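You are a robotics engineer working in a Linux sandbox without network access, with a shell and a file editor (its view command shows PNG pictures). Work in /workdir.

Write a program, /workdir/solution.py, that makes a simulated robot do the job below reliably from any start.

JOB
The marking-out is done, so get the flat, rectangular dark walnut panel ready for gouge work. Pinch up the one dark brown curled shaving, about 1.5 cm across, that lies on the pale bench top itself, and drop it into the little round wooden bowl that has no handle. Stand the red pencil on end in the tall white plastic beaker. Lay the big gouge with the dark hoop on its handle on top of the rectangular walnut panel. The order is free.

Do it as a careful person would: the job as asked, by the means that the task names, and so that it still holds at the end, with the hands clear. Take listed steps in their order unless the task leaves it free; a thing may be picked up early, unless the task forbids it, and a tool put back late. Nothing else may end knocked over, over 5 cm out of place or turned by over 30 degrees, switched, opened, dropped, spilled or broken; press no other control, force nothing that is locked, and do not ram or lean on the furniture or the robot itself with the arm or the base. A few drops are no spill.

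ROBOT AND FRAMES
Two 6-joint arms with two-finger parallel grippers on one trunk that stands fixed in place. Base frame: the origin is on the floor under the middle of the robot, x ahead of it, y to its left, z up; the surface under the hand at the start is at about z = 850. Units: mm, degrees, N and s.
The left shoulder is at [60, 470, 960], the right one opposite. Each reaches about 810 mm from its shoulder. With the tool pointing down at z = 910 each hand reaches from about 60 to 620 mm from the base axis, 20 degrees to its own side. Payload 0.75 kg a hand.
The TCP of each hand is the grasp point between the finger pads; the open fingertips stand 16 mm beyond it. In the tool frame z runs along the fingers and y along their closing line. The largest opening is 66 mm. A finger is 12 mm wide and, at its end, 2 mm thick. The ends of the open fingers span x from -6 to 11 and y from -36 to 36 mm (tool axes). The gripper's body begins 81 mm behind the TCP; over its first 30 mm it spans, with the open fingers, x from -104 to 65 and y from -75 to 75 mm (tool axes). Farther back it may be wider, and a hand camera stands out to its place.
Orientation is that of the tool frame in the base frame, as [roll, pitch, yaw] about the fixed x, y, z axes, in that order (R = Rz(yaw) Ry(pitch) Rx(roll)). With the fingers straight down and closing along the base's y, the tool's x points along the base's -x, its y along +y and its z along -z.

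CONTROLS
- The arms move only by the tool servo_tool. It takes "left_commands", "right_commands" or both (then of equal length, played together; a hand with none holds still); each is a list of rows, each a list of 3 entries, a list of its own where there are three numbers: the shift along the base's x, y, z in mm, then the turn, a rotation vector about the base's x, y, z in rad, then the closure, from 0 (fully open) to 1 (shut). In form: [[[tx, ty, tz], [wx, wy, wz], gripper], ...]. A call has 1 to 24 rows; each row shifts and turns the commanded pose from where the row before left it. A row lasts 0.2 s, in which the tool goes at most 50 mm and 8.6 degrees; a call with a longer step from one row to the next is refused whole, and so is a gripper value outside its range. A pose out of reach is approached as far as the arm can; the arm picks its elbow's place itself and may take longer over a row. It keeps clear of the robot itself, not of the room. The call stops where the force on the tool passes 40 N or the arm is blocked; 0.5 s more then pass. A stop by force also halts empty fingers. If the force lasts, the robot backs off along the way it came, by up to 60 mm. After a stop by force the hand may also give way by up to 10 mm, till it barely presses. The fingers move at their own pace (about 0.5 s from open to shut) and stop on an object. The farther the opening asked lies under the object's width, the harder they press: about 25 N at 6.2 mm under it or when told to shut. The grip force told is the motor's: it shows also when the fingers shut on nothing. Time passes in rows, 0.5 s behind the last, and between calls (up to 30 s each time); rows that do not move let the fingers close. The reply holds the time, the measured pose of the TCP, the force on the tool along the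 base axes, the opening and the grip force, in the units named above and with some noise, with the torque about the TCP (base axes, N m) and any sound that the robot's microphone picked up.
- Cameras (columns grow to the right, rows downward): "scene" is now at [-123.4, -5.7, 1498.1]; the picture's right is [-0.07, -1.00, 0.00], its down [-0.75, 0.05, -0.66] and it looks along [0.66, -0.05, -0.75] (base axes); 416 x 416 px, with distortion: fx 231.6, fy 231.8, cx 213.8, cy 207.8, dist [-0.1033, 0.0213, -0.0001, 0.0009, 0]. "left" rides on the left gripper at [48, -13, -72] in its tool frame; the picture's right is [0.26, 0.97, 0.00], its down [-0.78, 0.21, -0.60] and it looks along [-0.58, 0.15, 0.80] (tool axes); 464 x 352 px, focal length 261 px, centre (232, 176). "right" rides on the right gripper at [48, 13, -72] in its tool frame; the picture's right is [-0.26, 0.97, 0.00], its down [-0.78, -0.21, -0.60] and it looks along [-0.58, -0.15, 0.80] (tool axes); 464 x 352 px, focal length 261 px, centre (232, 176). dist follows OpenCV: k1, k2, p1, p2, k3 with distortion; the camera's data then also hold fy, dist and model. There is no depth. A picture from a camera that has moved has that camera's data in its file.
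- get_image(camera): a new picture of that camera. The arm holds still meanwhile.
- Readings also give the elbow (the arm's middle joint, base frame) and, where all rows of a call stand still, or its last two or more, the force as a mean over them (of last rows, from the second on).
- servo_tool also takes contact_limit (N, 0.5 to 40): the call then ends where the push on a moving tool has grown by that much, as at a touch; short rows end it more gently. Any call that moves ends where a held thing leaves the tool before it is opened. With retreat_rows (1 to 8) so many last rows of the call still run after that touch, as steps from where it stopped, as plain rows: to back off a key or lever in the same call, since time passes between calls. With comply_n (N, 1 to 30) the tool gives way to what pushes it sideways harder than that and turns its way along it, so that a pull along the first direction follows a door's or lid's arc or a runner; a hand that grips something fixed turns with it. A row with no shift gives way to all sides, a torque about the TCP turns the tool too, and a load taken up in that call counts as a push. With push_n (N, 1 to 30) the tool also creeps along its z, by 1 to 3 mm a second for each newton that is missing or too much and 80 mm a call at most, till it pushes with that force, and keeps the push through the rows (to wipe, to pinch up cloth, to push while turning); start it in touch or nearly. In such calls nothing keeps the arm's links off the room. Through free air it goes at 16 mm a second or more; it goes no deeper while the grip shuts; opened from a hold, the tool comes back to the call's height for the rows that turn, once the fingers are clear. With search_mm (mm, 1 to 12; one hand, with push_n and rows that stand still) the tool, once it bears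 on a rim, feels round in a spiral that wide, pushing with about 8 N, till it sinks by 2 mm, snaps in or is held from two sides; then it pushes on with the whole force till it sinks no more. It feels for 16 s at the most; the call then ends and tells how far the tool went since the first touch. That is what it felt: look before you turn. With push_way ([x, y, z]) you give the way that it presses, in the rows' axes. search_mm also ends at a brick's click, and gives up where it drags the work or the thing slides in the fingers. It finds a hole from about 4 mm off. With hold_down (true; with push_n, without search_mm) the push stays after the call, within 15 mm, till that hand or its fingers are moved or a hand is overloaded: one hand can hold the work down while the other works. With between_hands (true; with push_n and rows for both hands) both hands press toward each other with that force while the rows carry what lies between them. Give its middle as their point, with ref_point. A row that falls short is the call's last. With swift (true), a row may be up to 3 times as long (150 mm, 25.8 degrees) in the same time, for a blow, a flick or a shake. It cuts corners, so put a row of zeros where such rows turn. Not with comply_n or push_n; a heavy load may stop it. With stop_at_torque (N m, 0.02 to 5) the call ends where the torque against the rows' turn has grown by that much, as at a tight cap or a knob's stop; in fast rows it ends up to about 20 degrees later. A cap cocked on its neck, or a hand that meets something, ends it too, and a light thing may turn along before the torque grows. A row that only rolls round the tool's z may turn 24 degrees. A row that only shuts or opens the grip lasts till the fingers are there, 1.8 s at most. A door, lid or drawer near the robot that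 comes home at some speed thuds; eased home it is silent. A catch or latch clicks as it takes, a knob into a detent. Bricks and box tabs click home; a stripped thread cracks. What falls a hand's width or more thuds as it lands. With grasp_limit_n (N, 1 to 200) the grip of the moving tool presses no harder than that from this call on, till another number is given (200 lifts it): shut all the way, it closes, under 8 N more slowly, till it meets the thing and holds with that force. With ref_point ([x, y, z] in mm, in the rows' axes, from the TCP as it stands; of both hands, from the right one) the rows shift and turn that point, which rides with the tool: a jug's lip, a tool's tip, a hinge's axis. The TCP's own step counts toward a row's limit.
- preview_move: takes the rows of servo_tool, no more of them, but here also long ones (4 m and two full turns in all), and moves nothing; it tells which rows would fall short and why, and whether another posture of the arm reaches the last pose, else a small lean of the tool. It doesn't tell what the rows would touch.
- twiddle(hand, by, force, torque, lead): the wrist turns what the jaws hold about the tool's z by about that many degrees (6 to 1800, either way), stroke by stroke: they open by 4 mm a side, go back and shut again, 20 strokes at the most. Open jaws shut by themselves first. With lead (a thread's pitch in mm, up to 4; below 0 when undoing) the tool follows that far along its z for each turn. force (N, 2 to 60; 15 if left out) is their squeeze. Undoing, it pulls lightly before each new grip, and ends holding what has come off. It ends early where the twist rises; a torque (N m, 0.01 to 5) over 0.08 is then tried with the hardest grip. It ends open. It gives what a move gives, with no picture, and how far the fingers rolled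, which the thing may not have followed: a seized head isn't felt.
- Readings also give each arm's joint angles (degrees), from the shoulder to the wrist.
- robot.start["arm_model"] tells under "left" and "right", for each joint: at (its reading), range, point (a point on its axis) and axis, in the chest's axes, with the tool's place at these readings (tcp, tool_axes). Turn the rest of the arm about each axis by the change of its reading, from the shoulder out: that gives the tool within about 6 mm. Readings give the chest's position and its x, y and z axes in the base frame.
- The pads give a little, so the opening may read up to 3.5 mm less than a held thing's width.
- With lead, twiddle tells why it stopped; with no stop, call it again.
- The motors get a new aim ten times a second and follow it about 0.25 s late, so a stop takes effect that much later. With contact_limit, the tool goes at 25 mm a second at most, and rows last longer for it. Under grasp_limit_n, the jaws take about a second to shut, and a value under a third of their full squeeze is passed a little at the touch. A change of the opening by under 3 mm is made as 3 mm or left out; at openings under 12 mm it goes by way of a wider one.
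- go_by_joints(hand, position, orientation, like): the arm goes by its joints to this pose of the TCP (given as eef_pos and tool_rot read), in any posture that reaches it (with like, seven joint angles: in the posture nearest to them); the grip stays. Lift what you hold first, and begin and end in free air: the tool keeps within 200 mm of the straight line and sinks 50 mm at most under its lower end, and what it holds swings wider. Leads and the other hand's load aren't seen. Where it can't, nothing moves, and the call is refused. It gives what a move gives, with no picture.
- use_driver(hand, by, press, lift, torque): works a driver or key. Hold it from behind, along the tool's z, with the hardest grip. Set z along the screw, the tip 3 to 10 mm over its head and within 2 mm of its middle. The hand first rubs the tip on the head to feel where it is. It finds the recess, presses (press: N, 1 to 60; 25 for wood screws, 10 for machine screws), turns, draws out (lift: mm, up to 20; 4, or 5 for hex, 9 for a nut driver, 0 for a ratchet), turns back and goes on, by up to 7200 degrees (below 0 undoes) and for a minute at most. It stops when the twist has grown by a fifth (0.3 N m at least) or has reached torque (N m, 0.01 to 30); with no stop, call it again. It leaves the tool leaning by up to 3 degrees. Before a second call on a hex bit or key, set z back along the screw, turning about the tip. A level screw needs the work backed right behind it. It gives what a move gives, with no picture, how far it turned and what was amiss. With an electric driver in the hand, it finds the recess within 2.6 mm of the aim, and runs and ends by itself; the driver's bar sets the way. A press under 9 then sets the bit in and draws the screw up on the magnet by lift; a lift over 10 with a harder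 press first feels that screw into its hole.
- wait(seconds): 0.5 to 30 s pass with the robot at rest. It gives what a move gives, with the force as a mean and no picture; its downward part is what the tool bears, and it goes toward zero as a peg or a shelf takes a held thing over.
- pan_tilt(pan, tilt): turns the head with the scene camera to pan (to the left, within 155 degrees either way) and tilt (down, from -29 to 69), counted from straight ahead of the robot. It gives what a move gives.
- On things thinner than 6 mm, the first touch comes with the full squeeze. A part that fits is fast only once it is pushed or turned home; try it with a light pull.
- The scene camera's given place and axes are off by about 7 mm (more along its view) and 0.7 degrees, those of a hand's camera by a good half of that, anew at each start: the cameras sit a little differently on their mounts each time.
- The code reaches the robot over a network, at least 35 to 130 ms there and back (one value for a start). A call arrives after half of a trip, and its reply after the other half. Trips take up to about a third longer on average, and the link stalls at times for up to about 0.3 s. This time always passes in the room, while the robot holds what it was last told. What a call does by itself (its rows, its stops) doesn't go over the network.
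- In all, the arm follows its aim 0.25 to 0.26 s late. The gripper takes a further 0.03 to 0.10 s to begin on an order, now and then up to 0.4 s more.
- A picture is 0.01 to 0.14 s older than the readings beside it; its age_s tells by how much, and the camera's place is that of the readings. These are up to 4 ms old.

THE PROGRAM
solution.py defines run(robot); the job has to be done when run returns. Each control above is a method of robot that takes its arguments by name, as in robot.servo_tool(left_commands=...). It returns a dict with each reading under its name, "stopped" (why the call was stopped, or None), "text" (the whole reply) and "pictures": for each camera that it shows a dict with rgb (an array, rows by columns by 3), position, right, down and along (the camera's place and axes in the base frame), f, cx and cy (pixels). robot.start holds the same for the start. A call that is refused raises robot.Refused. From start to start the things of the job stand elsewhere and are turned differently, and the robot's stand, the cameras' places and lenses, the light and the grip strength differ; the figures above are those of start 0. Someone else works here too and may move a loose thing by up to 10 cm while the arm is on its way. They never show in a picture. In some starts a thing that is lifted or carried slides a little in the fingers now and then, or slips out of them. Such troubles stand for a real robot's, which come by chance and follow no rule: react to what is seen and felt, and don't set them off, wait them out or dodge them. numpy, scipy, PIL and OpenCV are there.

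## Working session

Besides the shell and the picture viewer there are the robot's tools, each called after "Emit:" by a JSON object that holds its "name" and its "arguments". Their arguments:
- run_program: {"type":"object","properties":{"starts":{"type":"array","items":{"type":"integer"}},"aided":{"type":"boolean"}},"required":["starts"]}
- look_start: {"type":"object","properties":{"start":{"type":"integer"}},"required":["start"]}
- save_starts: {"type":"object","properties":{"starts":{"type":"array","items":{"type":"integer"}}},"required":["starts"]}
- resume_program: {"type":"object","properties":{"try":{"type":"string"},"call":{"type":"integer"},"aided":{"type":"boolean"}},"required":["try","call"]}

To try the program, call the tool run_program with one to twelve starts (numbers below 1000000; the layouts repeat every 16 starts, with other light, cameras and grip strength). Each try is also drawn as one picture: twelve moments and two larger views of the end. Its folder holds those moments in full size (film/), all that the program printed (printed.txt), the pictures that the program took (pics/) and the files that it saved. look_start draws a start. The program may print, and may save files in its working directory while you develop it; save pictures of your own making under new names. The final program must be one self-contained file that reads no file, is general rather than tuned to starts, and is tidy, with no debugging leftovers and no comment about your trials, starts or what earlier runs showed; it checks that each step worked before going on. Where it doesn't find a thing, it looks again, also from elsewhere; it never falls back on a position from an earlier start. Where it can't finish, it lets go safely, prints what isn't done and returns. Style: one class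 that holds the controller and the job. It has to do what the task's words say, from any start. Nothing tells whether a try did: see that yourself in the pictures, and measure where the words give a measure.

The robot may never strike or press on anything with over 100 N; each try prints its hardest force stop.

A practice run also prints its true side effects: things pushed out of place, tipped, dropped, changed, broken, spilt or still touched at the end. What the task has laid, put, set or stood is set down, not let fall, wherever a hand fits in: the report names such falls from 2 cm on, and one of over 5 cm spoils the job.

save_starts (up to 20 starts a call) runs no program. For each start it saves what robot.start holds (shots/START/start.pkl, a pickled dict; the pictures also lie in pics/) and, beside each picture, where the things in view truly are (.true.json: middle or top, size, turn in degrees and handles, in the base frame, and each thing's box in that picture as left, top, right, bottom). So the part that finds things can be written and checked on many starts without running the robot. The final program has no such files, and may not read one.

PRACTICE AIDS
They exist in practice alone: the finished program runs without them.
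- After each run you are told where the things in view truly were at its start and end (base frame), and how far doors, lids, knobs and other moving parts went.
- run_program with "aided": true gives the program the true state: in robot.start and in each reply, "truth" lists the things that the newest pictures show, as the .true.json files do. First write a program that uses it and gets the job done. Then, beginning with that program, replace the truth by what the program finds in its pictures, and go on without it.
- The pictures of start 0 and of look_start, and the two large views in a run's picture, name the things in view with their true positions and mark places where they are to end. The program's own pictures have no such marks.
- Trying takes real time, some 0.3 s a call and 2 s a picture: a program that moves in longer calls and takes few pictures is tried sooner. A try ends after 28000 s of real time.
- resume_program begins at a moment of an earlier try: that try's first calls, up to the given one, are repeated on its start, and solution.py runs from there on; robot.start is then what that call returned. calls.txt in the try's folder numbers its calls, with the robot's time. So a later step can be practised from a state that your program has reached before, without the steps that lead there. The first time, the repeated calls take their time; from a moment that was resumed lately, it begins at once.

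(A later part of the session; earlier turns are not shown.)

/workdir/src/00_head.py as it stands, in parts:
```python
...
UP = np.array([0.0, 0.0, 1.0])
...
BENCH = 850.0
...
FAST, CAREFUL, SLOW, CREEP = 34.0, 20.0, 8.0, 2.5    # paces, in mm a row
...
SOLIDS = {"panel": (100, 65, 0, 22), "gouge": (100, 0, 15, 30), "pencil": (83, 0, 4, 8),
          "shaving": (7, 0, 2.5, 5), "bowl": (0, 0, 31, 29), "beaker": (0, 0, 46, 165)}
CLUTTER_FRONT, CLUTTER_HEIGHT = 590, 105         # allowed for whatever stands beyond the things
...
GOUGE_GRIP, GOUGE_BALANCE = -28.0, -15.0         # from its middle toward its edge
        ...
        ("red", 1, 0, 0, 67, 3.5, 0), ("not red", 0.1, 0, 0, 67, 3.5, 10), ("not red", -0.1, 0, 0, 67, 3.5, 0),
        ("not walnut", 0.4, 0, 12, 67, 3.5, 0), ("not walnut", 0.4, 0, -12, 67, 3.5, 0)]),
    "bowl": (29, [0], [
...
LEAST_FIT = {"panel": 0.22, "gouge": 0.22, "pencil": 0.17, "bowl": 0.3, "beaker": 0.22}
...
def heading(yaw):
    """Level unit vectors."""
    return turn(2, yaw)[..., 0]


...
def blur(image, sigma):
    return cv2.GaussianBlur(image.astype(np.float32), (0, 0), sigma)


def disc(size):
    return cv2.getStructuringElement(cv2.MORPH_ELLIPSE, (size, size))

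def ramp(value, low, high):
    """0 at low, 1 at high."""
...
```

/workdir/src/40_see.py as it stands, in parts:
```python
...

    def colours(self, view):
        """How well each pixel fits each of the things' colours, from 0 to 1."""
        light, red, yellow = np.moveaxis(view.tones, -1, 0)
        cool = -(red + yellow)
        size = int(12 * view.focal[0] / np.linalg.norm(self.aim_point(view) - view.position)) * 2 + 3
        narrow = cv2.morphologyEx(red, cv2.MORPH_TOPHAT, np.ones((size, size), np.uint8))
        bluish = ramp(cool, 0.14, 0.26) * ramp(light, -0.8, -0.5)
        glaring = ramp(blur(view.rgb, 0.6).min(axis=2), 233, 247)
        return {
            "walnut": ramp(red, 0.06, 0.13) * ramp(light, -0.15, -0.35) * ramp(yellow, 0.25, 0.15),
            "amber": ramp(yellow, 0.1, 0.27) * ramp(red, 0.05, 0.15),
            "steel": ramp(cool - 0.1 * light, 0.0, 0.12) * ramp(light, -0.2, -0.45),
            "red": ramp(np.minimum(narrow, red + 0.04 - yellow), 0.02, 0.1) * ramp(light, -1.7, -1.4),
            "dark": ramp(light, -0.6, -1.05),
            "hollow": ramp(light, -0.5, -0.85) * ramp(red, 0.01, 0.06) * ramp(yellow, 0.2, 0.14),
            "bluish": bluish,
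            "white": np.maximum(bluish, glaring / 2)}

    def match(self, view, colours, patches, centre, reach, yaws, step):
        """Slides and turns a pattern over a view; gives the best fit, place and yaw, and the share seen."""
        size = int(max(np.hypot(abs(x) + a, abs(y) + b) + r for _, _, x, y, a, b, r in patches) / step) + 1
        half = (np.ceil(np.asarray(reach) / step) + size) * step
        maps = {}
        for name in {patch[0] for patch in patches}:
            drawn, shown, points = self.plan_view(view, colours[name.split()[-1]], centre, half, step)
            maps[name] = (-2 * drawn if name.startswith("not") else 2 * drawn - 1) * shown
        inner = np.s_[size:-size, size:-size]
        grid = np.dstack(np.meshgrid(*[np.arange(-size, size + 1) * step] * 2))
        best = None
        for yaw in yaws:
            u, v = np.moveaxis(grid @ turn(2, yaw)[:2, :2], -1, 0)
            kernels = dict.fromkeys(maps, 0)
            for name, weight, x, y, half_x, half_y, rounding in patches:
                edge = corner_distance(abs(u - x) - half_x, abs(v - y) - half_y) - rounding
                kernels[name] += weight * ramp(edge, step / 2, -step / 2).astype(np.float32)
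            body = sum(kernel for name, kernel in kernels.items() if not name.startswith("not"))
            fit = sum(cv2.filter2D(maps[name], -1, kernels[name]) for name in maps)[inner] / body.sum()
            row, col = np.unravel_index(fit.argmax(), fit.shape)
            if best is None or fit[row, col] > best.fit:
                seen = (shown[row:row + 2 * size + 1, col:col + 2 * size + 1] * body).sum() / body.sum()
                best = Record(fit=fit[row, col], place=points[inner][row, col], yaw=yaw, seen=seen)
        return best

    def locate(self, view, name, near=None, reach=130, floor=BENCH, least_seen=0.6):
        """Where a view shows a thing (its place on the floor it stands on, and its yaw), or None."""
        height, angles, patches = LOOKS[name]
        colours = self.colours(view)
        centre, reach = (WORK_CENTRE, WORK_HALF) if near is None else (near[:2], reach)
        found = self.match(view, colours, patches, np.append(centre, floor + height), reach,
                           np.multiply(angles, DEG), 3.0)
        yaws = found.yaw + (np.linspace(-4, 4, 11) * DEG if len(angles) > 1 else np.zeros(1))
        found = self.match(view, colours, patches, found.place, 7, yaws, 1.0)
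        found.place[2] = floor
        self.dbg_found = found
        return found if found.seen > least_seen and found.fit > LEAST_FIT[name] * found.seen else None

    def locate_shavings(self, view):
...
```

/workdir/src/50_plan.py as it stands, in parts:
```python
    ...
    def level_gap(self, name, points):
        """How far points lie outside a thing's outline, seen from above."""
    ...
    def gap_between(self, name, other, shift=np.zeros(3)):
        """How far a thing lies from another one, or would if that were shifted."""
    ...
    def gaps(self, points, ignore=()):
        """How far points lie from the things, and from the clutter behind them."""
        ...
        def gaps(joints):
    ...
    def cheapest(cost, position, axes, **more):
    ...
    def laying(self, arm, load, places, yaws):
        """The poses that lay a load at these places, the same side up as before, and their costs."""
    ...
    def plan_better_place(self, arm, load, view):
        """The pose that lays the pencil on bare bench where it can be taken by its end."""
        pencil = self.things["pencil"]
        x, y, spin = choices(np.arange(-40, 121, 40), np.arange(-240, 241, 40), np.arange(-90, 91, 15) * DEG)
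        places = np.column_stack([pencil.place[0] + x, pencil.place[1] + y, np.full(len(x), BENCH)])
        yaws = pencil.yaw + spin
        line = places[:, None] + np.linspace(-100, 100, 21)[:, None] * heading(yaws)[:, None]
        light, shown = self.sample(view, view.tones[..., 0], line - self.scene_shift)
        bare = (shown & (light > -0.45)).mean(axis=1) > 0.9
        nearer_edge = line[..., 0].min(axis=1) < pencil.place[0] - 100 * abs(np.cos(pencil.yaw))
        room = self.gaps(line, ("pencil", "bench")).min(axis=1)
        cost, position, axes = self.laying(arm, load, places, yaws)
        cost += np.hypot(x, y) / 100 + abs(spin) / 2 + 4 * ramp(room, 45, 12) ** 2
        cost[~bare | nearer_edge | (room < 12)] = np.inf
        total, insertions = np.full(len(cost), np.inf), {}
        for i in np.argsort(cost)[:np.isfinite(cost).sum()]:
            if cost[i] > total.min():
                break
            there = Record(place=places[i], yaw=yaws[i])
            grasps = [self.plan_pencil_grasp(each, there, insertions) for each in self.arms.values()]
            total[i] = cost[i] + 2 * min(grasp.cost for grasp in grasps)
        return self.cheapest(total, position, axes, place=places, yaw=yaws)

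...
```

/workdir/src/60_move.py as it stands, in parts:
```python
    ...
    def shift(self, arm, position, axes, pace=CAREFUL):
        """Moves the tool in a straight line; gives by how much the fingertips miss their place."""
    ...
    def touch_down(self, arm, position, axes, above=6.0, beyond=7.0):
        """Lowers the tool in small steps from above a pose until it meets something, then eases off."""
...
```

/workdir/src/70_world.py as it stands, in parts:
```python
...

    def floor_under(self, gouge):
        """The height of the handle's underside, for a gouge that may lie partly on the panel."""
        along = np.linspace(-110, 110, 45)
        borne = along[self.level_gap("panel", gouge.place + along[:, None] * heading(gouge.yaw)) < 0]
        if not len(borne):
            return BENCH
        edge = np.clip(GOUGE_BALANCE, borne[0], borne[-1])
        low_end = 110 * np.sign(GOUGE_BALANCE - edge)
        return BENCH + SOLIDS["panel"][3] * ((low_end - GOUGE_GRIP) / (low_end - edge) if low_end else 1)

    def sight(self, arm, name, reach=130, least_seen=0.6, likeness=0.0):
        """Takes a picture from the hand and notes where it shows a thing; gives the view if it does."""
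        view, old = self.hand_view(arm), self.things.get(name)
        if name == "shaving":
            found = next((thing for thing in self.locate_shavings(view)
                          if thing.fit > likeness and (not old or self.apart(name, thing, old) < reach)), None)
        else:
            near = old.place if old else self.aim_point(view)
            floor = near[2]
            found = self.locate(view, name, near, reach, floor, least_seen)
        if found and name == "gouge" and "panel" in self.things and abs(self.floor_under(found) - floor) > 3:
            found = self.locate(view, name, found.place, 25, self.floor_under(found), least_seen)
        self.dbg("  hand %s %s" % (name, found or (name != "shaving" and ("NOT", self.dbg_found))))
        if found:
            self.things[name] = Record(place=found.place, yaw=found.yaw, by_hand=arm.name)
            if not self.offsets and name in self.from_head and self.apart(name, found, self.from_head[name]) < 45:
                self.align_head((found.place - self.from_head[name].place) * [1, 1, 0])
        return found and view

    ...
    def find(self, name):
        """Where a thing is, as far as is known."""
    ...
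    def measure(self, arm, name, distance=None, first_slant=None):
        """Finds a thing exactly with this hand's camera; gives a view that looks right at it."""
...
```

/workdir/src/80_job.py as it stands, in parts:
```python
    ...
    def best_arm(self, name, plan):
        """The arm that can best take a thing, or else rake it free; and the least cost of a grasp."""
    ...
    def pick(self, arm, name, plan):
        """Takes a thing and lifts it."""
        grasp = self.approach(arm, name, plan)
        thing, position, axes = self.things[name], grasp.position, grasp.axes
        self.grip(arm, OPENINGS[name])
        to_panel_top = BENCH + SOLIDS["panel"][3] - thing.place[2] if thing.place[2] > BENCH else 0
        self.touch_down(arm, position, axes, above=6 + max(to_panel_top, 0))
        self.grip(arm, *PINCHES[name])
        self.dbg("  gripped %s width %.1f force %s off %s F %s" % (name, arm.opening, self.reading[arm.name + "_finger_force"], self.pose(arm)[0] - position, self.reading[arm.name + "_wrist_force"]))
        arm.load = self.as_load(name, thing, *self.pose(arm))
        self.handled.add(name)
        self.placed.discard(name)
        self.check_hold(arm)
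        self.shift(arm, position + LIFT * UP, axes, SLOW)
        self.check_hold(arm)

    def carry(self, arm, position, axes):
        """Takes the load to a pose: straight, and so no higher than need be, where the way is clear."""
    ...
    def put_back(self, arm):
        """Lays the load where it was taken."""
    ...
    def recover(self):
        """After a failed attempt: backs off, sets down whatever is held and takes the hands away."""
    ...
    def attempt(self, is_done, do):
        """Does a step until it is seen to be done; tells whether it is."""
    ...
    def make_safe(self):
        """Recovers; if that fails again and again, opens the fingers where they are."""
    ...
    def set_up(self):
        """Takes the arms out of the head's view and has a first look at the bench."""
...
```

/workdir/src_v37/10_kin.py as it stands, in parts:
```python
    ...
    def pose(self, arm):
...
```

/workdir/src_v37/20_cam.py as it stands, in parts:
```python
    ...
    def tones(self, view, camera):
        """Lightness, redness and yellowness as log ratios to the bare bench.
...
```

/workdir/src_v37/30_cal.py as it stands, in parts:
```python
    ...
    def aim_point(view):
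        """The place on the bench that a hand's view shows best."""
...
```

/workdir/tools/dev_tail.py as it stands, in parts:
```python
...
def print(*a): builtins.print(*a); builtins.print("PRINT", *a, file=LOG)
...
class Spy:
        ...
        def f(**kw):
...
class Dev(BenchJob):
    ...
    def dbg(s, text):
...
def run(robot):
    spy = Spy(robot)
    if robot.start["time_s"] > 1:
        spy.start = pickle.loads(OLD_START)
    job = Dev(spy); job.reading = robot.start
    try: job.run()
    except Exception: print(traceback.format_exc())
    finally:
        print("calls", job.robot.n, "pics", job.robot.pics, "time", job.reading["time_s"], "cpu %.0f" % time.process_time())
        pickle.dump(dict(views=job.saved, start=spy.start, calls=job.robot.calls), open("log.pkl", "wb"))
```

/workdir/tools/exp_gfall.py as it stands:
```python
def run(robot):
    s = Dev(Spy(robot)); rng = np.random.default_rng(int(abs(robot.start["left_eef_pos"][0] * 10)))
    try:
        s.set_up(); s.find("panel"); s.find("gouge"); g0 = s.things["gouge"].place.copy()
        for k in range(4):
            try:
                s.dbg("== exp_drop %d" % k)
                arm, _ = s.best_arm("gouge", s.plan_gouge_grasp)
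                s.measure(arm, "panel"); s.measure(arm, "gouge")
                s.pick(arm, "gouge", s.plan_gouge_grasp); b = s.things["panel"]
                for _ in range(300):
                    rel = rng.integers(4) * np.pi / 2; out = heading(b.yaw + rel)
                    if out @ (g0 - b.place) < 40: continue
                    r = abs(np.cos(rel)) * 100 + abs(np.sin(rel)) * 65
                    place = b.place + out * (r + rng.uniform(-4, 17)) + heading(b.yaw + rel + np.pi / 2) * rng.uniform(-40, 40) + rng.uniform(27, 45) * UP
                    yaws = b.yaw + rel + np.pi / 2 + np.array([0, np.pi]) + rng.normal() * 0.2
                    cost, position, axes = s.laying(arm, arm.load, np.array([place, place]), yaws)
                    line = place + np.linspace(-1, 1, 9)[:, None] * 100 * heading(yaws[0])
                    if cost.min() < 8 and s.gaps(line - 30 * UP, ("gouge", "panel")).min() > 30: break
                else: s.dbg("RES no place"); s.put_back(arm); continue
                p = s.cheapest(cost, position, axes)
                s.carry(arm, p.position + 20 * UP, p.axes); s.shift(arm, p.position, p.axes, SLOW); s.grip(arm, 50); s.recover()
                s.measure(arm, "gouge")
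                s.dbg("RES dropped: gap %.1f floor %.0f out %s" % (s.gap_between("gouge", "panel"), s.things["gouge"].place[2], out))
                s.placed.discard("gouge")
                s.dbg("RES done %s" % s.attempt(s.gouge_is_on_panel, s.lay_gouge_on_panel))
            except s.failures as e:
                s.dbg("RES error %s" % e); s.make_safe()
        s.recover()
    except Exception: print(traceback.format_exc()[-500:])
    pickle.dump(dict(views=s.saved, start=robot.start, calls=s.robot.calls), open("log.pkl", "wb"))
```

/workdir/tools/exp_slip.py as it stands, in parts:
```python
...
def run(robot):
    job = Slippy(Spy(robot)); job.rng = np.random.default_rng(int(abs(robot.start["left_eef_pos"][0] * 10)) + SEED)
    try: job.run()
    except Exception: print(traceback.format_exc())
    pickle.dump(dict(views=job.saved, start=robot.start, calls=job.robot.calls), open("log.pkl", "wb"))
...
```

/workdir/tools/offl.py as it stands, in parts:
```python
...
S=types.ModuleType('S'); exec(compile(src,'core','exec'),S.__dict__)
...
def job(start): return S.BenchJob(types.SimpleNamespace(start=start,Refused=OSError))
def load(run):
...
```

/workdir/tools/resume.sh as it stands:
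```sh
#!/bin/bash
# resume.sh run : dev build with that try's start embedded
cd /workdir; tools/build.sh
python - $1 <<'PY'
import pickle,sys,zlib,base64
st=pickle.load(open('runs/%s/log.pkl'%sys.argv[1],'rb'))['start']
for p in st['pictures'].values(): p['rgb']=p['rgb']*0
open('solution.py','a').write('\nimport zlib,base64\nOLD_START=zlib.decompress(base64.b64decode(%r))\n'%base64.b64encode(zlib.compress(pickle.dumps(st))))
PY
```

```bash
cd /workdir; cat > tools/sub.py <<'E'
def sub(p,a,b):
    p='/workdir/src/'+p; s=open(p).read(); assert s.count(a)==1,(p,a,s.count(a)); open(p,'w').write(s.replace(a,b))
E
python - <<'E'
import sys; sys.path.insert(0,'tools')
from sub import sub
sub('40_see.py','''        """How well each pixel fits each of the things' colours, from 0 to 1."""
''','''        """How well each pixel fits each of the things' colours, from 0 to 1.
        In the head's coarse picture the pencil is so faint that a strip of walnut can pass for it."""
''')
sub('40_see.py','''        return {
            "walnut": ramp(red, 0.06, 0.13) * ramp(light, -0.15, -0.35) * ramp(yellow, 0.25, 0.15),
''','''        walnut = ramp(red, 0.06, 0.13) * ramp(light, -0.15, -0.35) * ramp(yellow, 0.25, 0.15)
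        red_range = (0.25, 0.45) if view.arm else (0.02, 0.1)
        return {
            "walnut": walnut,
            "reddish": walnut * (not view.arm),
''')
sub('40_see.py','red + 0.04 - yellow), 0.02, 0.1) *','red + 0.04 - yellow), *red_range) *')
sub('00_head.py','("not walnut", 0.4, 0, 12, 67, 3.5, 0), ("not walnut", 0.4, 0, -12, 67, 3.5, 0)','("not reddish", 0.4, 0, 12, 67, 3.5, 0), ("not reddish", 0.4, 0, -12, 67, 3.5, 0)')
sub('40_see.py','''        return found if found.seen > least_seen and found.fit > LEAST_FIT[name] * found.seen else None
''','''        if name == "pencil" and found.place[0] > CLUTTER_FRONT:      # red tools stand there
            return None
        return found if found.seen > least_seen and found.fit > LEAST_FIT[name] * found.seen else None
''')
s=open('src/70_world.py').read(); a=s.index('    def floor_under'); b=s.index('    def sight')
s=s[:a]+'''    def floor_under(self, name, thing):
        """The height of a long thing's underside where it is taken; it may lie partly on the panel."""
        half = SOLIDS[name][0] + 10
        balance, grip = (GOUGE_BALANCE, GOUGE_GRIP) if name == "gouge" else (0, 0)
        along = np.linspace(-half, half, 45)
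        borne = along[self.level_gap("panel", thing.place + np.outer(along, heading(thing.yaw))) < 0]
        if len(borne) < 3:
            return BENCH
        edge = np.clip(balance, borne[0], borne[-1])
        low_end = half * np.sign(balance - edge)
        return BENCH + SOLIDS["panel"][3] * ((low_end - grip) / (low_end - edge) if low_end else 1)

'''+s[b:]
open('src/70_world.py','w').write(s)
sub('70_world.py','''            floor = near[2]
            found = self.locate(view, name, near, reach, floor, least_seen)
        if found and name == "gouge" and "panel" in self.things and abs(self.floor_under(found) - floor) > 3:
            found = self.locate(view, name, found.place, 25, self.floor_under(found), least_seen)
''','''            found = self.locate(view, name, near, reach, near[2], least_seen)
        if found and name in ("gouge", "pencil") and "panel" in self.things:
            floor = self.floor_under(name, found)
            if abs(floor - found.place[2]) > 3:
                found = self.locate(view, name, found.place, 25, floor, least_seen)
''')
sub('80_job.py','''        self.touch_down(arm, position, axes, above=6 + max(to_panel_top, 0))
''','''        self.touch_down(arm, position, axes, above=6 + max(to_panel_top, 0), beyond=25)
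        thing.place[2] += min(self.pose(arm)[0][2] - position[2] + 4, 0)     # it lies lower than was thought
''')
sub('50_plan.py','''        cost += np.hypot(x, y) / 100 + abs(spin) / 2 + 4 * ramp(room, 45, 12) ** 2
''','''        cost += np.hypot(x, y) / 100 + abs(spin) / 2 + 4 * ramp(room, 45, 12) ** 2
        cost += 1.5 * ramp(places[:, 0], 340, 260)
''')
E
python tools/t_plan.py | grep M | sed 's/.*| M/M/'; cat > tools/t_pfit.py <<'E'
import sys,re; sys.path.insert(0,'tools')
from offl import *
o=[]
for d in sorted(glob.glob('runs/039_*')+glob.glob('runs/026_*')+['runs/040_start225']):
    j,V,L=load(d[5:]); r=[]
    for m in re.finditer(r'p(\d+) t\d+\]\s+hand pencil \(fit=\(([\d.]+)\), place=\(\[ *([-\d.]+) *, *([-\d.]+) *,.*?yaw=\(([-\d.]+)\), seen=\(([\d.]+)',open(d+'/log.txt').read()):
        v=V[int(m.group(1))]; c=np.array([float(m.group(3)),float(m.group(4)),850]); f=j.locate(v,'pencil',c,20,least_seen=0.25)
        if c[0]>560: r.append('F%.2f'%j.dbg_found.fit)
        else: r.append('%.2f>%.2f(%.0f)'%(float(m.group(2))/float(m.group(6)),f.fit/f.seen,np.linalg.norm(f.place-c)) if f else 'NONE')
    print(d[5:8]+d[14:],*r[:12])
E
python tools/t_pfit.py
```

```text
Mr 0.1 -> 5.7 [285. -53.] 75 -> [365. -53.] 135 P 2.2 0.4s
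Mr 0.0 -> 6.8 [274. -10.] 67 -> [274. -10.] 97 P 2.7 0.3s
Mr 0.0 -> 6.1 [278. -82.] -113 -> [ 318. -162.] -68 P 2.2 0.4s
Ml 0.1 -> 7.0 [329.   7.] 101 -> [329. 207.] 86 P 2.3 0.2s
Mr 0.1 -> 5.3 [289. -22.] -135 -> [329. -22.] -165 P 2.2 0.4s
Mr 0.5 -> 5.7 [ 283. -223.] -137 -> [ 323. -263.] -92 P 2.2 0.7s
02613 0.89>0.71(0) 0.92>0.80(1)
026208 0.90>0.71(0) 0.90>0.76(0) 0.84>0.68(0) 0.89>0.71(0) 0.90>0.80(1)
026214 0.91>0.83(0) 0.90>0.88(1)
026215 0.90>0.75(1) 0.94>0.80(1)
02649 NONE 0.90>0.81(2) 0.90>0.72(2) 0.75>0.34(1) NONE
02668 0.89>0.81(0) 0.76>0.35(1)
039223 0.90>0.81(0) 0.91>0.81(0) 0.90>0.82(0) 0.93>0.84(0) 0.90>0.84(1) 0.92>0.80(1)
039224 0.91>0.82(0) 0.91>0.67(3) 0.90>0.72(1) 0.82>0.49(1) 0.94>0.85(1)
039225 0.71>0.22(0) 0.92>0.84(0) 0.91>0.73(0) 0.91>0.52(0) NONE 0.87>0.31(1)
039226 0.90>0.73(0) 0.91>0.81(1) 0.90>0.76(0) 0.90>0.78(0) 0.91>0.79(0) 0.91>0.65(2) NONE
039227 0.91>0.83(0) 0.92>0.83(0) 0.92>0.83(1)
039228 0.91>0.84(0) 0.85>0.31(1)
039229 0.91>0.83(0) 0.93>0.81(1)
039230 0.90>0.81(3) 0.87>0.88(1)
039231 0.88>0.76(0) 0.88>0.81(1)
039232 0.90>0.83(0) 0.94>0.81(1)
039233 0.90>0.86(2) 0.89>0.87(0) 0.88>0.89(1) 0.90>0.85(1) 0.91>0.84(1) 0.90>0.85(1) 0.91>0.85(1)
039234 0.88>0.67(1) NONE
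040225 NONE 0.91>0.86(2) 0.94>0.74(2) 0.91>0.78(0) 0.90>0.77(0) 0.92>0.82(1) 0.91>0.72(0) 0.91>0.86(1) F-0.67 F-0.39 F-0.71 F-0.66
```

```bash
cd /workdir; python - <<'E'
import sys; sys.path.insert(0,'tools')
s=open('src/40_see.py').read(); a=s.index('    def colours'); b=s.index('    def match')
s=s[:a]+'''    def colours(self, view):
        """How well each pixel fits each of the things' colours, from 0 to 1."""
        light, red, yellow = np.moveaxis(view.tones, -1, 0)
        cool = -(red + yellow)
        walnut = ramp(red, 0.06, 0.13) * ramp(light, -0.15, -0.35) * ramp(yellow, 0.25, 0.15)
        if view.arm:
            paint, like_paint = ramp(red - yellow, 0.16, 0.28), np.zeros_like(red)
        else:                                # from the head, the pencil is as faint as a strip of walnut
            narrow = cv2.morphologyEx(red, cv2.MORPH_TOPHAT, np.ones((7, 7), np.uint8))
            paint, like_paint = ramp(np.minimum(narrow, red + 0.04 - yellow), 0.02, 0.1), walnut
        bluish = ramp(cool, 0.14, 0.26) * ramp(light, -0.8, -0.5)
        glaring = ramp(blur(view.rgb, 0.6).min(axis=2), 233, 247)
        return {
            "walnut": walnut,
            "amber": ramp(yellow, 0.1, 0.27) * ramp(red, 0.05, 0.15),
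            "steel": ramp(cool - 0.1 * light, 0.0, 0.12) * ramp(light, -0.2, -0.45),
            "red": paint * ramp(light, -1.7, -1.4),
            "reddish": like_paint,
            "dark": ramp(light, -0.6, -1.05),
            "hollow": ramp(light, -0.5, -0.85) * ramp(red, 0.01, 0.06) * ramp(yellow, 0.2, 0.14),
            "bluish": bluish,
            "white": np.maximum(bluish, glaring / 2)}

'''+s[b:]
open('src/40_see.py','w').write(s)
from offl import *
import collections
c=collections.Counter()
for d in glob.glob('runs/039_*'):
    j,V,L=load(d[5:]); v=V[1]; c[round(12*v.focal[0]/np.linalg.norm(j.aim_point(v)-v.position),2)]+=1
print(sorted(c))
E
python tools/t_pfit.py | tr ' ' '\n' | grep -v '^[0-9]*$' | awk -F'[>(]' '$2<0.72' | tr '\n' ' '
```

```text
[np.float64(1.93), np.float64(1.97), np.float64(2.02), np.float64(2.05), np.float64(2.07), np.float64(2.15), np.float64(2.19), np.float64(2.34), np.float64(2.47), np.float64(2.48), np.float64(2.51)]
0.67>0.45(1) 0.75>0.63(1) 0.76>0.69(1) 0.71>0.53(1) NONE 0.61>0.50(0) 0.66>0.48(1) F-0.67 F-0.39 F-0.71 F-0.66 
```

```bash
cd /workdir; python tools/t_pfit.py | grep 'NONE\|>0.[45]'; grep 'hand pencil' runs/039_start225/log.txt | cut -c1-100;  python tools/pv.py 039_start225 1 3 $(grep 'hand pencil' runs/039_start225/log.txt | sed 's/.* p\([0-9]*\) .*/\1/' | sed -n '1p;5p;6p')
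```

```text
02649 0.67>0.45(1) 0.90>0.92(2) 0.90>0.87(2) 0.75>0.63(1) 0.69>0.75(10)
039225 0.71>0.53(1) 0.92>0.92(1) 0.91>0.87(0) 0.91>0.88(0) NONE 0.87>0.76(0)
039234 0.88>0.85(0) 0.61>0.50(0)
040225 0.66>0.48(1) 0.91>0.92(2) 0.94>0.86(0) 0.91>0.89(0) 0.90>0.89(3) 0.92>0.89(1) 0.91>0.91(0) 0.91>0.91(1) F-0.67 F-0.39 F-0.71 F-0.66
[68 p22 t138]   hand pencil (fit=(0.71), place=([289.,   3., 850.]), yaw=(1.21), seen=(1.0))
[75 p25 t159]   hand pencil (fit=(0.85), place=([286.,  -5., 850.]), yaw=(1.16), seen=(0.92))
[79 p27 t166]   hand pencil (fit=(0.73), place=([286.,  -5., 850.]), yaw=(1.16), seen=(0.80))
[107 p28 t205]   hand pencil (fit=(0.91), place=([ 284., -207.,  850.]), yaw=(1.67), seen=(1.0))
[110 p30 t208]   hand pencil (fit=(0.07), place=([ 289., -221.,  850.]), yaw=(1.79), seen=(0.26))
[112 p31 t212]   hand pencil (fit=(0.87), place=([ 283., -206.,  850.]), yaw=(1.66), seen=(1.0))
```

View /workdir/viz/m.png

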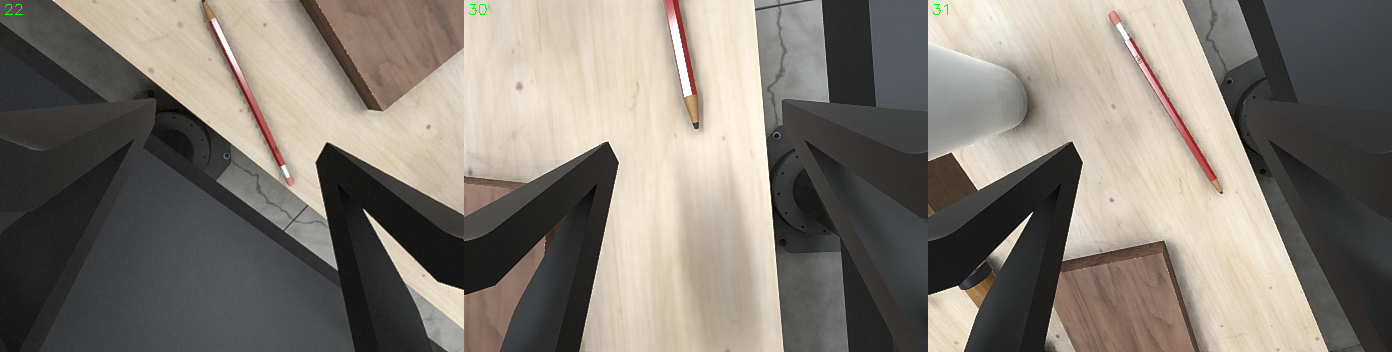

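```bash
cd /workdir; python - <<'E'
import sys; sys.path.insert(0,'tools')
from sub import sub
sub('40_see.py','''        if view.arm:
            paint, like_paint = ramp(red - yellow, 0.16, 0.28), np.zeros_like(red)
''','''        if view.arm:                         # closing bridges the glare on the pencil's upper face
            paint = cv2.morphologyEx(ramp(red - yellow, 0.16, 0.28), cv2.MORPH_CLOSE, disc(19))
            like_paint = np.zeros_like(red)
''')
E
python tools/t_pfit.py | grep 'NONE\|>0.[4567]\|F'
cat > tools/exp_pfall.py <<'E'

def run(robot):
    s = Dev(Spy(robot)); rng = np.random.default_rng(int(abs(robot.start["left_eef_pos"][0] * 10)))
    try:
        s.set_up(); s.find("panel"); s.find("pencil"); g0 = s.things["pencil"].place.copy()
        for k in range(4):
            try:
                s.dbg("== exp_drop %d" % k)
                arm, _ = s.best_arm("pencil", s.plan_middle_grasp)
                s.measure(arm, "panel"); s.measure(arm, "pencil")
                s.pick(arm, "pencil", s.plan_middle_grasp); b = s.things["panel"]
                for _ in range(400):
                    out = heading(rng.uniform(0, 7))
                    if out @ (g0 - b.place) < 40: continue
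                    place = b.place + out * rng.uniform(30, 130) + rng.uniform(30, 45) * UP
                    if not -35 < s.level_gap("panel", place) < 15: continue
                    yaws = rng.uniform(0, 7) + np.array([0, np.pi])
                    cost, position, axes = s.laying(arm, arm.load, np.array([place, place]), yaws)
                    line = place + np.linspace(-1, 1, 9)[:, None] * 90 * heading(yaws[0])
                    if cost.min() < 6 and s.gaps(line - 30 * UP, ("pencil", "panel")).min() > 20 and line[:, 0].min() > 260: break
                else: s.dbg("RES no place"); s.put_back(arm); continue
                p = s.cheapest(cost, position, axes)
                s.carry(arm, p.position + 20 * UP, p.axes); s.shift(arm, p.position, p.axes, SLOW); s.grip(arm, 20); s.recover()
                s.measure(arm, "pencil")
                s.dbg("RES dropped: gap %.1f floor %.0f" % (s.gap_between("pencil", "panel"), s.things["pencil"].place[2]))
                if k == 3: s.dbg("RES done %s" % s.attempt(s.pencil_is_in_beaker, s.stand_pencil_in_beaker))
            except s.failures as e:
                s.dbg("RES error %s" % e); s.make_safe()
        s.recover()
    except Exception: print(traceback.format_exc()[-500:])
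    pickle.dump(dict(views=s.saved, start=robot.start, calls=s.robot.calls), open("log.pkl", "wb"))
E
grep -n go_by runs/040_start222/calls.txt | sed -n '7,14p' | cut -c1-60; tools/resume.sh 040_start222
```

```text
026208 0.90>0.90(0) 0.90>0.89(0) 0.84>0.78(0) 0.89>0.86(0) 0.90>0.88(0)
02649 0.67>0.47(1) 0.90>0.92(2) 0.90>0.88(2) 0.75>0.63(1) 0.69>0.80(6)
039224 0.91>0.91(0) 0.91>0.91(3) 0.90>0.87(1) 0.82>0.74(0) 0.94>0.90(0)
039225 0.71>0.55(1) 0.92>0.92(1) 0.91>0.88(0) 0.91>0.88(0) NONE 0.87>0.77(0)
039226 0.90>0.89(0) 0.91>0.90(1) 0.90>0.88(0) 0.90>0.90(0) 0.91>0.88(0) 0.91>0.87(2) 0.86>0.79(0)
040225 0.66>0.50(1) 0.91>0.92(2) 0.94>0.86(0) 0.91>0.89(0) 0.90>0.89(3) 0.92>0.89(1) 0.91>0.91(0) 0.91>0.91(1) F-0.67 F-0.39 F-0.71 F-0.66
116:116 206.8 s go_by_joints
117:117 207.6 s go_by_joints
158:158 286.4 s go_by_joints
159:159 287.2 s go_by_joints
192:192 344.6 s go_by_joints
193:193 345.4 s go_by_joints
224:224 402.4 s go_by_joints
225:225 403.2 s go_by_joints
1523 solution.py
```

```bash
cd /workdir; python - <<'E'
import sys; sys.path.insert(0,'tools')
from sub import sub
sub('40_see.py','''        if view.arm:                         # closing bridges the glare on the pencil's upper face
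            paint = cv2.morphologyEx(ramp(red - yellow, 0.16, 0.28), cv2.MORPH_CLOSE, disc(19))
            like_paint = np.zeros_like(red)
''','''        if view.arm:
            paint, like_paint = ramp(red - yellow, 0.16, 0.28), np.zeros_like(red)
''')
E
sed -i 's/    job = Dev(spy); job.reading = robot.start/    job = Dev(spy); job.reading = robot.start\n    if robot.start["time_s"] > 1: job.handled.add("shaving")/' tools/dev_tail.py; tools/resume.sh 040_start222
```

```text
1523 solution.py
```

Emit:
{"name": "resume_program", "arguments": {"try": "040_start222", "call": 193}}

```text
start 222: the program ran to its end; ended at 1068 s after 327 calls; force stops 0; side effects: pencil is still touched; picture: runs/041_start222/film.png
truly, at the start (base frame, mm): curled shaving middle [339.0, 261.0, 853.0], turned -34.0 degrees; small wooden bowl middle [486.0, 190.0, 864.0], turned 27.0 degrees; pencil middle [315.0, -198.0, 854.0], turned -85.0 degrees; white plastic beaker middle [404.0, -268.0, 933.0], turned 20.0 degrees; hooped carving gouge middle [549.0, -89.0, 863.0], turned -105.0 degrees; walnut panel middle [417.0, -1.0, 861.0], turned -88.0 degrees; drill plug middle [650.0, 370.0, 905.0], turned 0.0 degrees; one-hand bar clamp middle [631.0, -315.0, 789.0], turned 10.0 degrees
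truly, at the end (base frame, mm): curled shaving middle [494.0, 196.0, 856.0], turned -78.0 degrees; small wooden bowl middle [486.0, 190.0, 864.0], turned 27.0 degrees; pencil middle [138.0, -181.0, 836.0], turned -152.0 degrees; white plastic beaker middle [404.0, -268.0, 933.0], turned 20.0 degrees; hooped carving gouge middle [419.0, 1.0, 885.0], turned -87.0 degrees; walnut panel middle [417.0, -1.0, 861.0], turned -88.0 degrees
truly, parts that move: vice handle turns from 0 (shut) to 6300 (open) degrees: 3734 at the start, 3734 to 3734 on the way, 3734 at the end; vice jaw slides from 0 (shut) to 70 (open) mm: 41.5 at the start, 41.5 to 41.5 on the way, 41.5 at the end; clamp release lever turns from 0 (shut) to 18 (open) degrees: -0 at the start, -0 to -0 on the way, -0 at the end; sliding clamp jaw slides from -88 (shut) to 85 (open) mm: -0.5 at the start, -0.5 to -0.5 on the way, -0.5 at the end; clamp trigger turns from 0 (shut) to 18 (open) degrees: -0 at the start, -0 to -0 on the way, -0 at the end
A step failed: the pencil is not to be found
A step failed: the pencil is not to be found
Not done: the pencil is not in the beaker
calls 327 pics 112 time 1067.7 cpu 150
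```

```bash
cd /workdir; grep -n 'WORK_' src/*.py | cut -c1-150; cat > tools/t_work.py <<'E'
import sys,json; sys.path.insert(0,'tools')
from offl import *
N={'panel':'walnut panel','gouge':'hooped carving gouge','pencil':'pencil','bowl':'small wooden bowl','beaker':'white plastic beaker'}
S.WORK_CENTRE,S.WORK_HALF=np.array([370.,30]),np.array([290.,530]); bad=[]; n=0
for d in sorted(glob.glob('runs/02[346]_*')+glob.glob('runs/039_*'))[int(sys.argv[1])::2]:
    L=pickle.load(open(d+'/log.pkl','rb')); L['views']=L['views'][:1]; j=job(L['start']); v=S.Record(**L['views'][0]); v.rgb=v.rgb.astype(np.float32); v.arm=None; v.tones=j.tones(v,'scene')
    T={t['name']:t for t in json.load(open('shots/%d/pics/000_scene.true.json'%(int(d.split('start')[1])%16)))['things']}
    for k in N:
        f=j.locate(v,k); n+=1
        if not f or np.linalg.norm(f.place[:2]-T[N[k]]['centre'][:2])>45: bad.append((d[5:],k,f and f.place[:2],round(float(j.dbg_found.fit),2)))
print(n,bad)
E
python tools/t_work.py 0 & python tools/t_work.py 1; wait
```

```text
src/00_head.py:81:WORK_CENTRE, WORK_HALF = np.array([430.0, 30.0]), np.array([230.0, 530.0])    # where the arms reach
src/40_see.py:55:        centre, reach = (WORK_CENTRE, WORK_HALF) if near is None else (near[:2], reach)
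src/70_world.py:120:        first = landmark.place if landmark else np.append(WORK_CENTRE, BENCH)
105 []
105 []
```

```bash
cd /workdir; sed -i 's/np.array(\[430.0, 30.0\]), np.array(\[230.0, 530.0\])/np.array([370.0, 30.0]), np.array([290.0, 530.0])/' src/00_head.py; tools/resume.sh 040_start222
```

```text
1523 solution.py
```

Emit:
{"name": "resume_program", "arguments": {"try": "040_start222", "call": 193}}

```text
start 222: the program ran to its end; ended at 583 s after 141 calls; force stops 0; side effects: none; picture: runs/042_start222/film.png
truly, at the start (base frame, mm): curled shaving middle [339.0, 261.0, 853.0], turned -34.0 degrees; small wooden bowl middle [486.0, 190.0, 864.0], turned 27.0 degrees; pencil middle [315.0, -198.0, 854.0], turned -85.0 degrees; white plastic beaker middle [404.0, -268.0, 933.0], turned 20.0 degrees; hooped carving gouge middle [549.0, -89.0, 863.0], turned -105.0 degrees; walnut panel middle [417.0, -1.0, 861.0], turned -88.0 degrees; drill plug middle [650.0, 370.0, 905.0], turned 0.0 degrees; one-hand bar clamp middle [631.0, -315.0, 789.0], turned 10.0 degrees
truly, at the end (base frame, mm): curled shaving middle [494.0, 196.0, 856.0], turned -78.0 degrees; small wooden bowl middle [486.0, 190.0, 864.0], turned 27.0 degrees; white plastic beaker middle [404.0, -268.0, 933.0], turned 20.0 degrees; hooped carving gouge middle [425.0, -4.0, 885.0], turned -87.0 degrees; walnut panel middle [416.0, -1.0, 861.0], turned -88.0 degrees
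truly, parts that move: vice handle turns from 0 (shut) to 6300 (open) degrees: 3734 at the start, 3734 to 3734 on the way, 3734 at the end; vice jaw slides from 0 (shut) to 70 (open) mm: 41.5 at the start, 41.5 to 41.5 on the way, 41.5 at the end; clamp release lever turns from 0 (shut) to 18 (open) degrees: -0 at the start, -0 to -0 on the way, -0 at the end; sliding clamp jaw slides from -88 (shut) to 85 (open) mm: -0.5 at the start, -0.5 to -0.5 on the way, -0.5 at the end; clamp trigger turns from 0 (shut) to 18 (open) degrees: -0 at the start, -0 to -0 on the way, -0 at the end
All done.
calls 141 pics 28 time 583.2 cpu 21
```

```bash
cd /workdir; python tools/sum.py 042; cat src/[0-8]*.py tools/dev_tail.py tools/exp_pfall.py > solution.py
```

```text
042_start222 |shav0 s1.21 |penc0 red0 c2.2 w6.6z-21.2 held(0.99,-4.0,-10) held(1.00,0.5,-8) |penc1 red198 |goug0 c1.7 w27.9z-2.3 |goug1 <All done.> <calls 141 >
```

Emit:
{"name": "run_program", "arguments": {"starts": [225,231,223,230]}}

```text
start 225: the program ran to its end; ended at 292 s after 178 calls; force stops 0; side effects: none; picture: runs/043_start225/film.png
truly, at the start (base frame, mm): curled shaving middle [349.0, 277.0, 853.0], turned -27.0 degrees; small wooden bowl middle [537.0, 245.0, 864.0], turned 83.0 degrees; pencil middle [274.0, -10.0, 854.0], turned 67.0 degrees; white plastic beaker middle [413.0, -287.0, 933.0], turned 175.0 degrees; hooped carving gouge middle [545.0, -45.0, 863.0], turned 88.0 degrees; walnut panel middle [421.0, -11.0, 861.0], turned -100.0 degrees; drill plug middle [650.0, 370.0, 905.0], turned 0.0 degrees
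truly, at the end (base frame, mm): curled shaving middle [349.0, 277.0, 853.0], turned -27.0 degrees; small wooden bowl middle [537.0, 245.0, 864.0], turned 83.0 degrees; pencil middle [326.0, -37.0, 870.0], turned 145.0 degrees; white plastic beaker middle [413.0, -287.0, 933.0], turned 175.0 degrees; hooped carving gouge middle [545.0, -45.0, 863.0], turned 88.0 degrees; walnut panel middle [421.0, -11.0, 861.0], turned -100.0 degrees
truly, parts that move: sliding clamp jaw slides from -88 (shut) to 85 (open) mm: -0.5 at the start, -0.5 to -0.5 on the way, -0.5 at the end; vice handle turns from 0 (shut) to 6300 (open) degrees: 3734 at the start, 3734 to 3734 on the way, 3734 at the end; vice jaw slides from 0 (shut) to 70 (open) mm: 41.5 at the start, 41.5 to 41.5 on the way, 41.5 at the end; clamp release lever turns from 0 (shut) to 18 (open) degrees: -0 at the start, -0 to -0 on the way, -0 at the end; clamp trigger turns from 0 (shut) to 18 (open) degrees: -0 at the start, -0 to -0 on the way, -0 at the end

start 231: the program ran to its end; ended at 275 s after 153 calls; force stops 0; side effects: none; picture: runs/043_start231/film.png
truly, at the start (base frame, mm): small wooden bowl middle [588.0, 324.0, 864.0], turned -31.0 degrees; pencil middle [331.0, 138.0, 854.0], turned -98.0 degrees; white plastic beaker middle [394.0, -136.0, 933.0], turned 20.0 degrees; hooped carving gouge middle [589.0, 133.0, 863.0], turned 75.0 degrees; walnut panel middle [431.0, 105.0, 861.0], turned 88.0 degrees
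truly, at the end (base frame, mm): small wooden bowl middle [588.0, 324.0, 864.0], turned -31.0 degrees; pencil middle [362.0, 214.0, 867.0], turned -55.0 degrees; white plastic beaker middle [394.0, -136.0, 933.0], turned 20.0 degrees; hooped carving gouge middle [589.0, 133.0, 863.0], turned 75.0 degrees; walnut panel middle [454.0, 154.0, 861.0], turned 88.0 degrees
truly, parts that move: sliding clamp jaw slides from -88 (shut) to 85 (open) mm: -0.5 at the start, -0.5 to -0.5 on the way, -0.5 at the end; clamp trigger turns from 0 (shut) to 18 (open) degrees: -0 at the start, -0 to -0 on the way, -0 at the end; clamp release lever turns from 0 (shut) to 18 (open) degrees: -0 at the start, -0 to -0 on the way, -0 at the end

start 223: the program ran to its end; ended at 1012 s after 421 calls; force stops 0; side effects: none; picture: runs/043_start223/film.png
truly, at the start (base frame, mm): curled shaving middle [325.0, 306.0, 853.0], turned -179.0 degrees; small wooden bowl middle [470.0, 285.0, 864.0], turned -97.0 degrees; pencil middle [283.0, -223.0, 854.0], turned -137.0 degrees; white plastic beaker middle [434.0, -177.0, 933.0], turned 19.0 degrees; hooped carving gouge middle [546.0, 13.0, 863.0], turned 113.0 degrees; walnut panel middle [319.0, 39.0, 861.0], turned -70.0 degrees; drill plug middle [650.0, 370.0, 905.0], turned 0.0 degrees; one-hand bar clamp middle [631.0, -315.0, 789.0], turned 10.0 degrees
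truly, at the end (base frame, mm): small wooden bowl middle [470.0, 285.0, 864.0], turned -97.0 degrees; white plastic beaker middle [434.0, -177.0, 933.0], turned 19.0 degrees; hooped carving gouge middle [546.0, 13.0, 863.0], turned 113.0 degrees; walnut panel middle [319.0, 39.0, 861.0], turned -70.0 degrees
truly, parts that move: clamp release lever turns from 0 (shut) to 18 (open) degrees: -0 at the start, -0 to -0 on the way, -0 at the end; sliding clamp jaw slides from -88 (shut) to 85 (open) mm: -0.5 at the start, -0.5 to -0.5 on the way, -0.5 at the end; vice handle turns from 0 (shut) to 6300 (open) degrees: 3734 at the start, 3734 to 3734 on the way, 3734 at the end; vice jaw slides from 0 (shut) to 70 (open) mm: 41.5 at the start, 41.5 to 41.5 on the way, 41.5 at the end; clamp trigger turns from 0 (shut) to 18 (open) degrees: -0 at the start, -0 to -0 on the way, -0 at the end

start 230: the program ran to its end; ended at 572 s after 281 calls; force stops 0; side effects: none; picture: runs/043_start230/film.png
truly, at the start (base frame, mm): small wooden bowl middle [548.0, 301.0, 864.0], turned -74.0 degrees; pencil middle [264.0, -25.0, 854.0], turned 84.0 degrees; white plastic beaker middle [439.0, -146.0, 933.0], turned 153.0 degrees; hooped carving gouge middle [569.0, 65.0, 863.0], turned 98.0 degrees; walnut panel middle [422.0, 97.0, 861.0], turned 66.0 degrees
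truly, at the end (base frame, mm): curled shaving middle [450.0, 237.0, 853.0], turned 173.0 degrees; small wooden bowl middle [548.0, 301.0, 864.0], turned -74.0 degrees; pencil middle [362.0, -71.0, 939.0], turned -92.0 degrees; white plastic beaker middle [367.0, -97.0, 933.0], turned 174.0 degrees; hooped carving gouge middle [569.0, 65.0, 863.0], turned 98.0 degrees; walnut panel middle [422.0, 97.0, 861.0], turned 66.0 degrees
truly, parts that move: sliding clamp jaw slides from -88 (shut) to 85 (open) mm: -0.5 at the start, -0.5 to -0.5 on the way, -0.5 at the end; vice handle turns from 0 (shut) to 6300 (open) degrees: 3734 at the start, 3734 to 3734 on the way, 3734 at the end; vice jaw slides from 0 (shut) to 70 (open) mm: 41.5 at the start, 41.5 to 41.5 on the way, 41.5 at the end; clamp release lever turns from 0 (shut) to 18 (open) degrees: -0 at the start, -0 to -0 on the way, -0 at the end; clamp trigger turns from 0 (shut) to 18 (open) degrees: -0 at the start, -0 to -0 on the way, -0 at the end
```

```bash
cd /workdir && ls runs | tail -20 && grep -h 'RES\|nudge\|grasp cost\|gripped\|PRINT' runs/043_start225/log.txt | head -60
```

```text
039_start229
039_start230
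039_start231
039_start232
039_start233
039_start234
040_start219
040_start222
040_start223
040_start224
040_start225
040_start230
040_start231
040_start233
041_start222
042_start222
043_start223
043_start225
043_start230
043_start231
[17 p7 t32]   grasp cost 0.0 near []
[32 p9 t53]   gripped pencil width 5.4 force 27.2 off [-1.1  0.8  0.4] F [-3.4, -6.0, 2.7]
[49 p11 t90] RES dropped: gap -17.6 floor 872
[53 p13 t97]   grasp cost 0.3 near ['panel']
[68 p15 t122]   gripped pencil width 6.2 force 27.1 off [ 0.4 -1.1 -0.4] F [1.5, 0.8, 3.9]
[87 p17 t170] RES dropped: gap -31.2 floor 866
[91 p19 t176]   grasp cost 0.5 near ['panel']
[120 p21 t206]   gripped pencil width 3.0 force 26.9 off [ -1.9   0.9 -16.5] F [4.6, 6.8, 9.2]
[120 p21 t206] RES error the pencil is not in the fingers
[134 p24 t237]   grasp cost 0.5 near ['panel']
[163 p26 t268]   gripped pencil width 3.0 force 26.7 off [ -1.1   0.5 -16.6] F [1.5, 3.7, 5.6]
[163 p26 t268] RES error the pencil is not in the fingers
```

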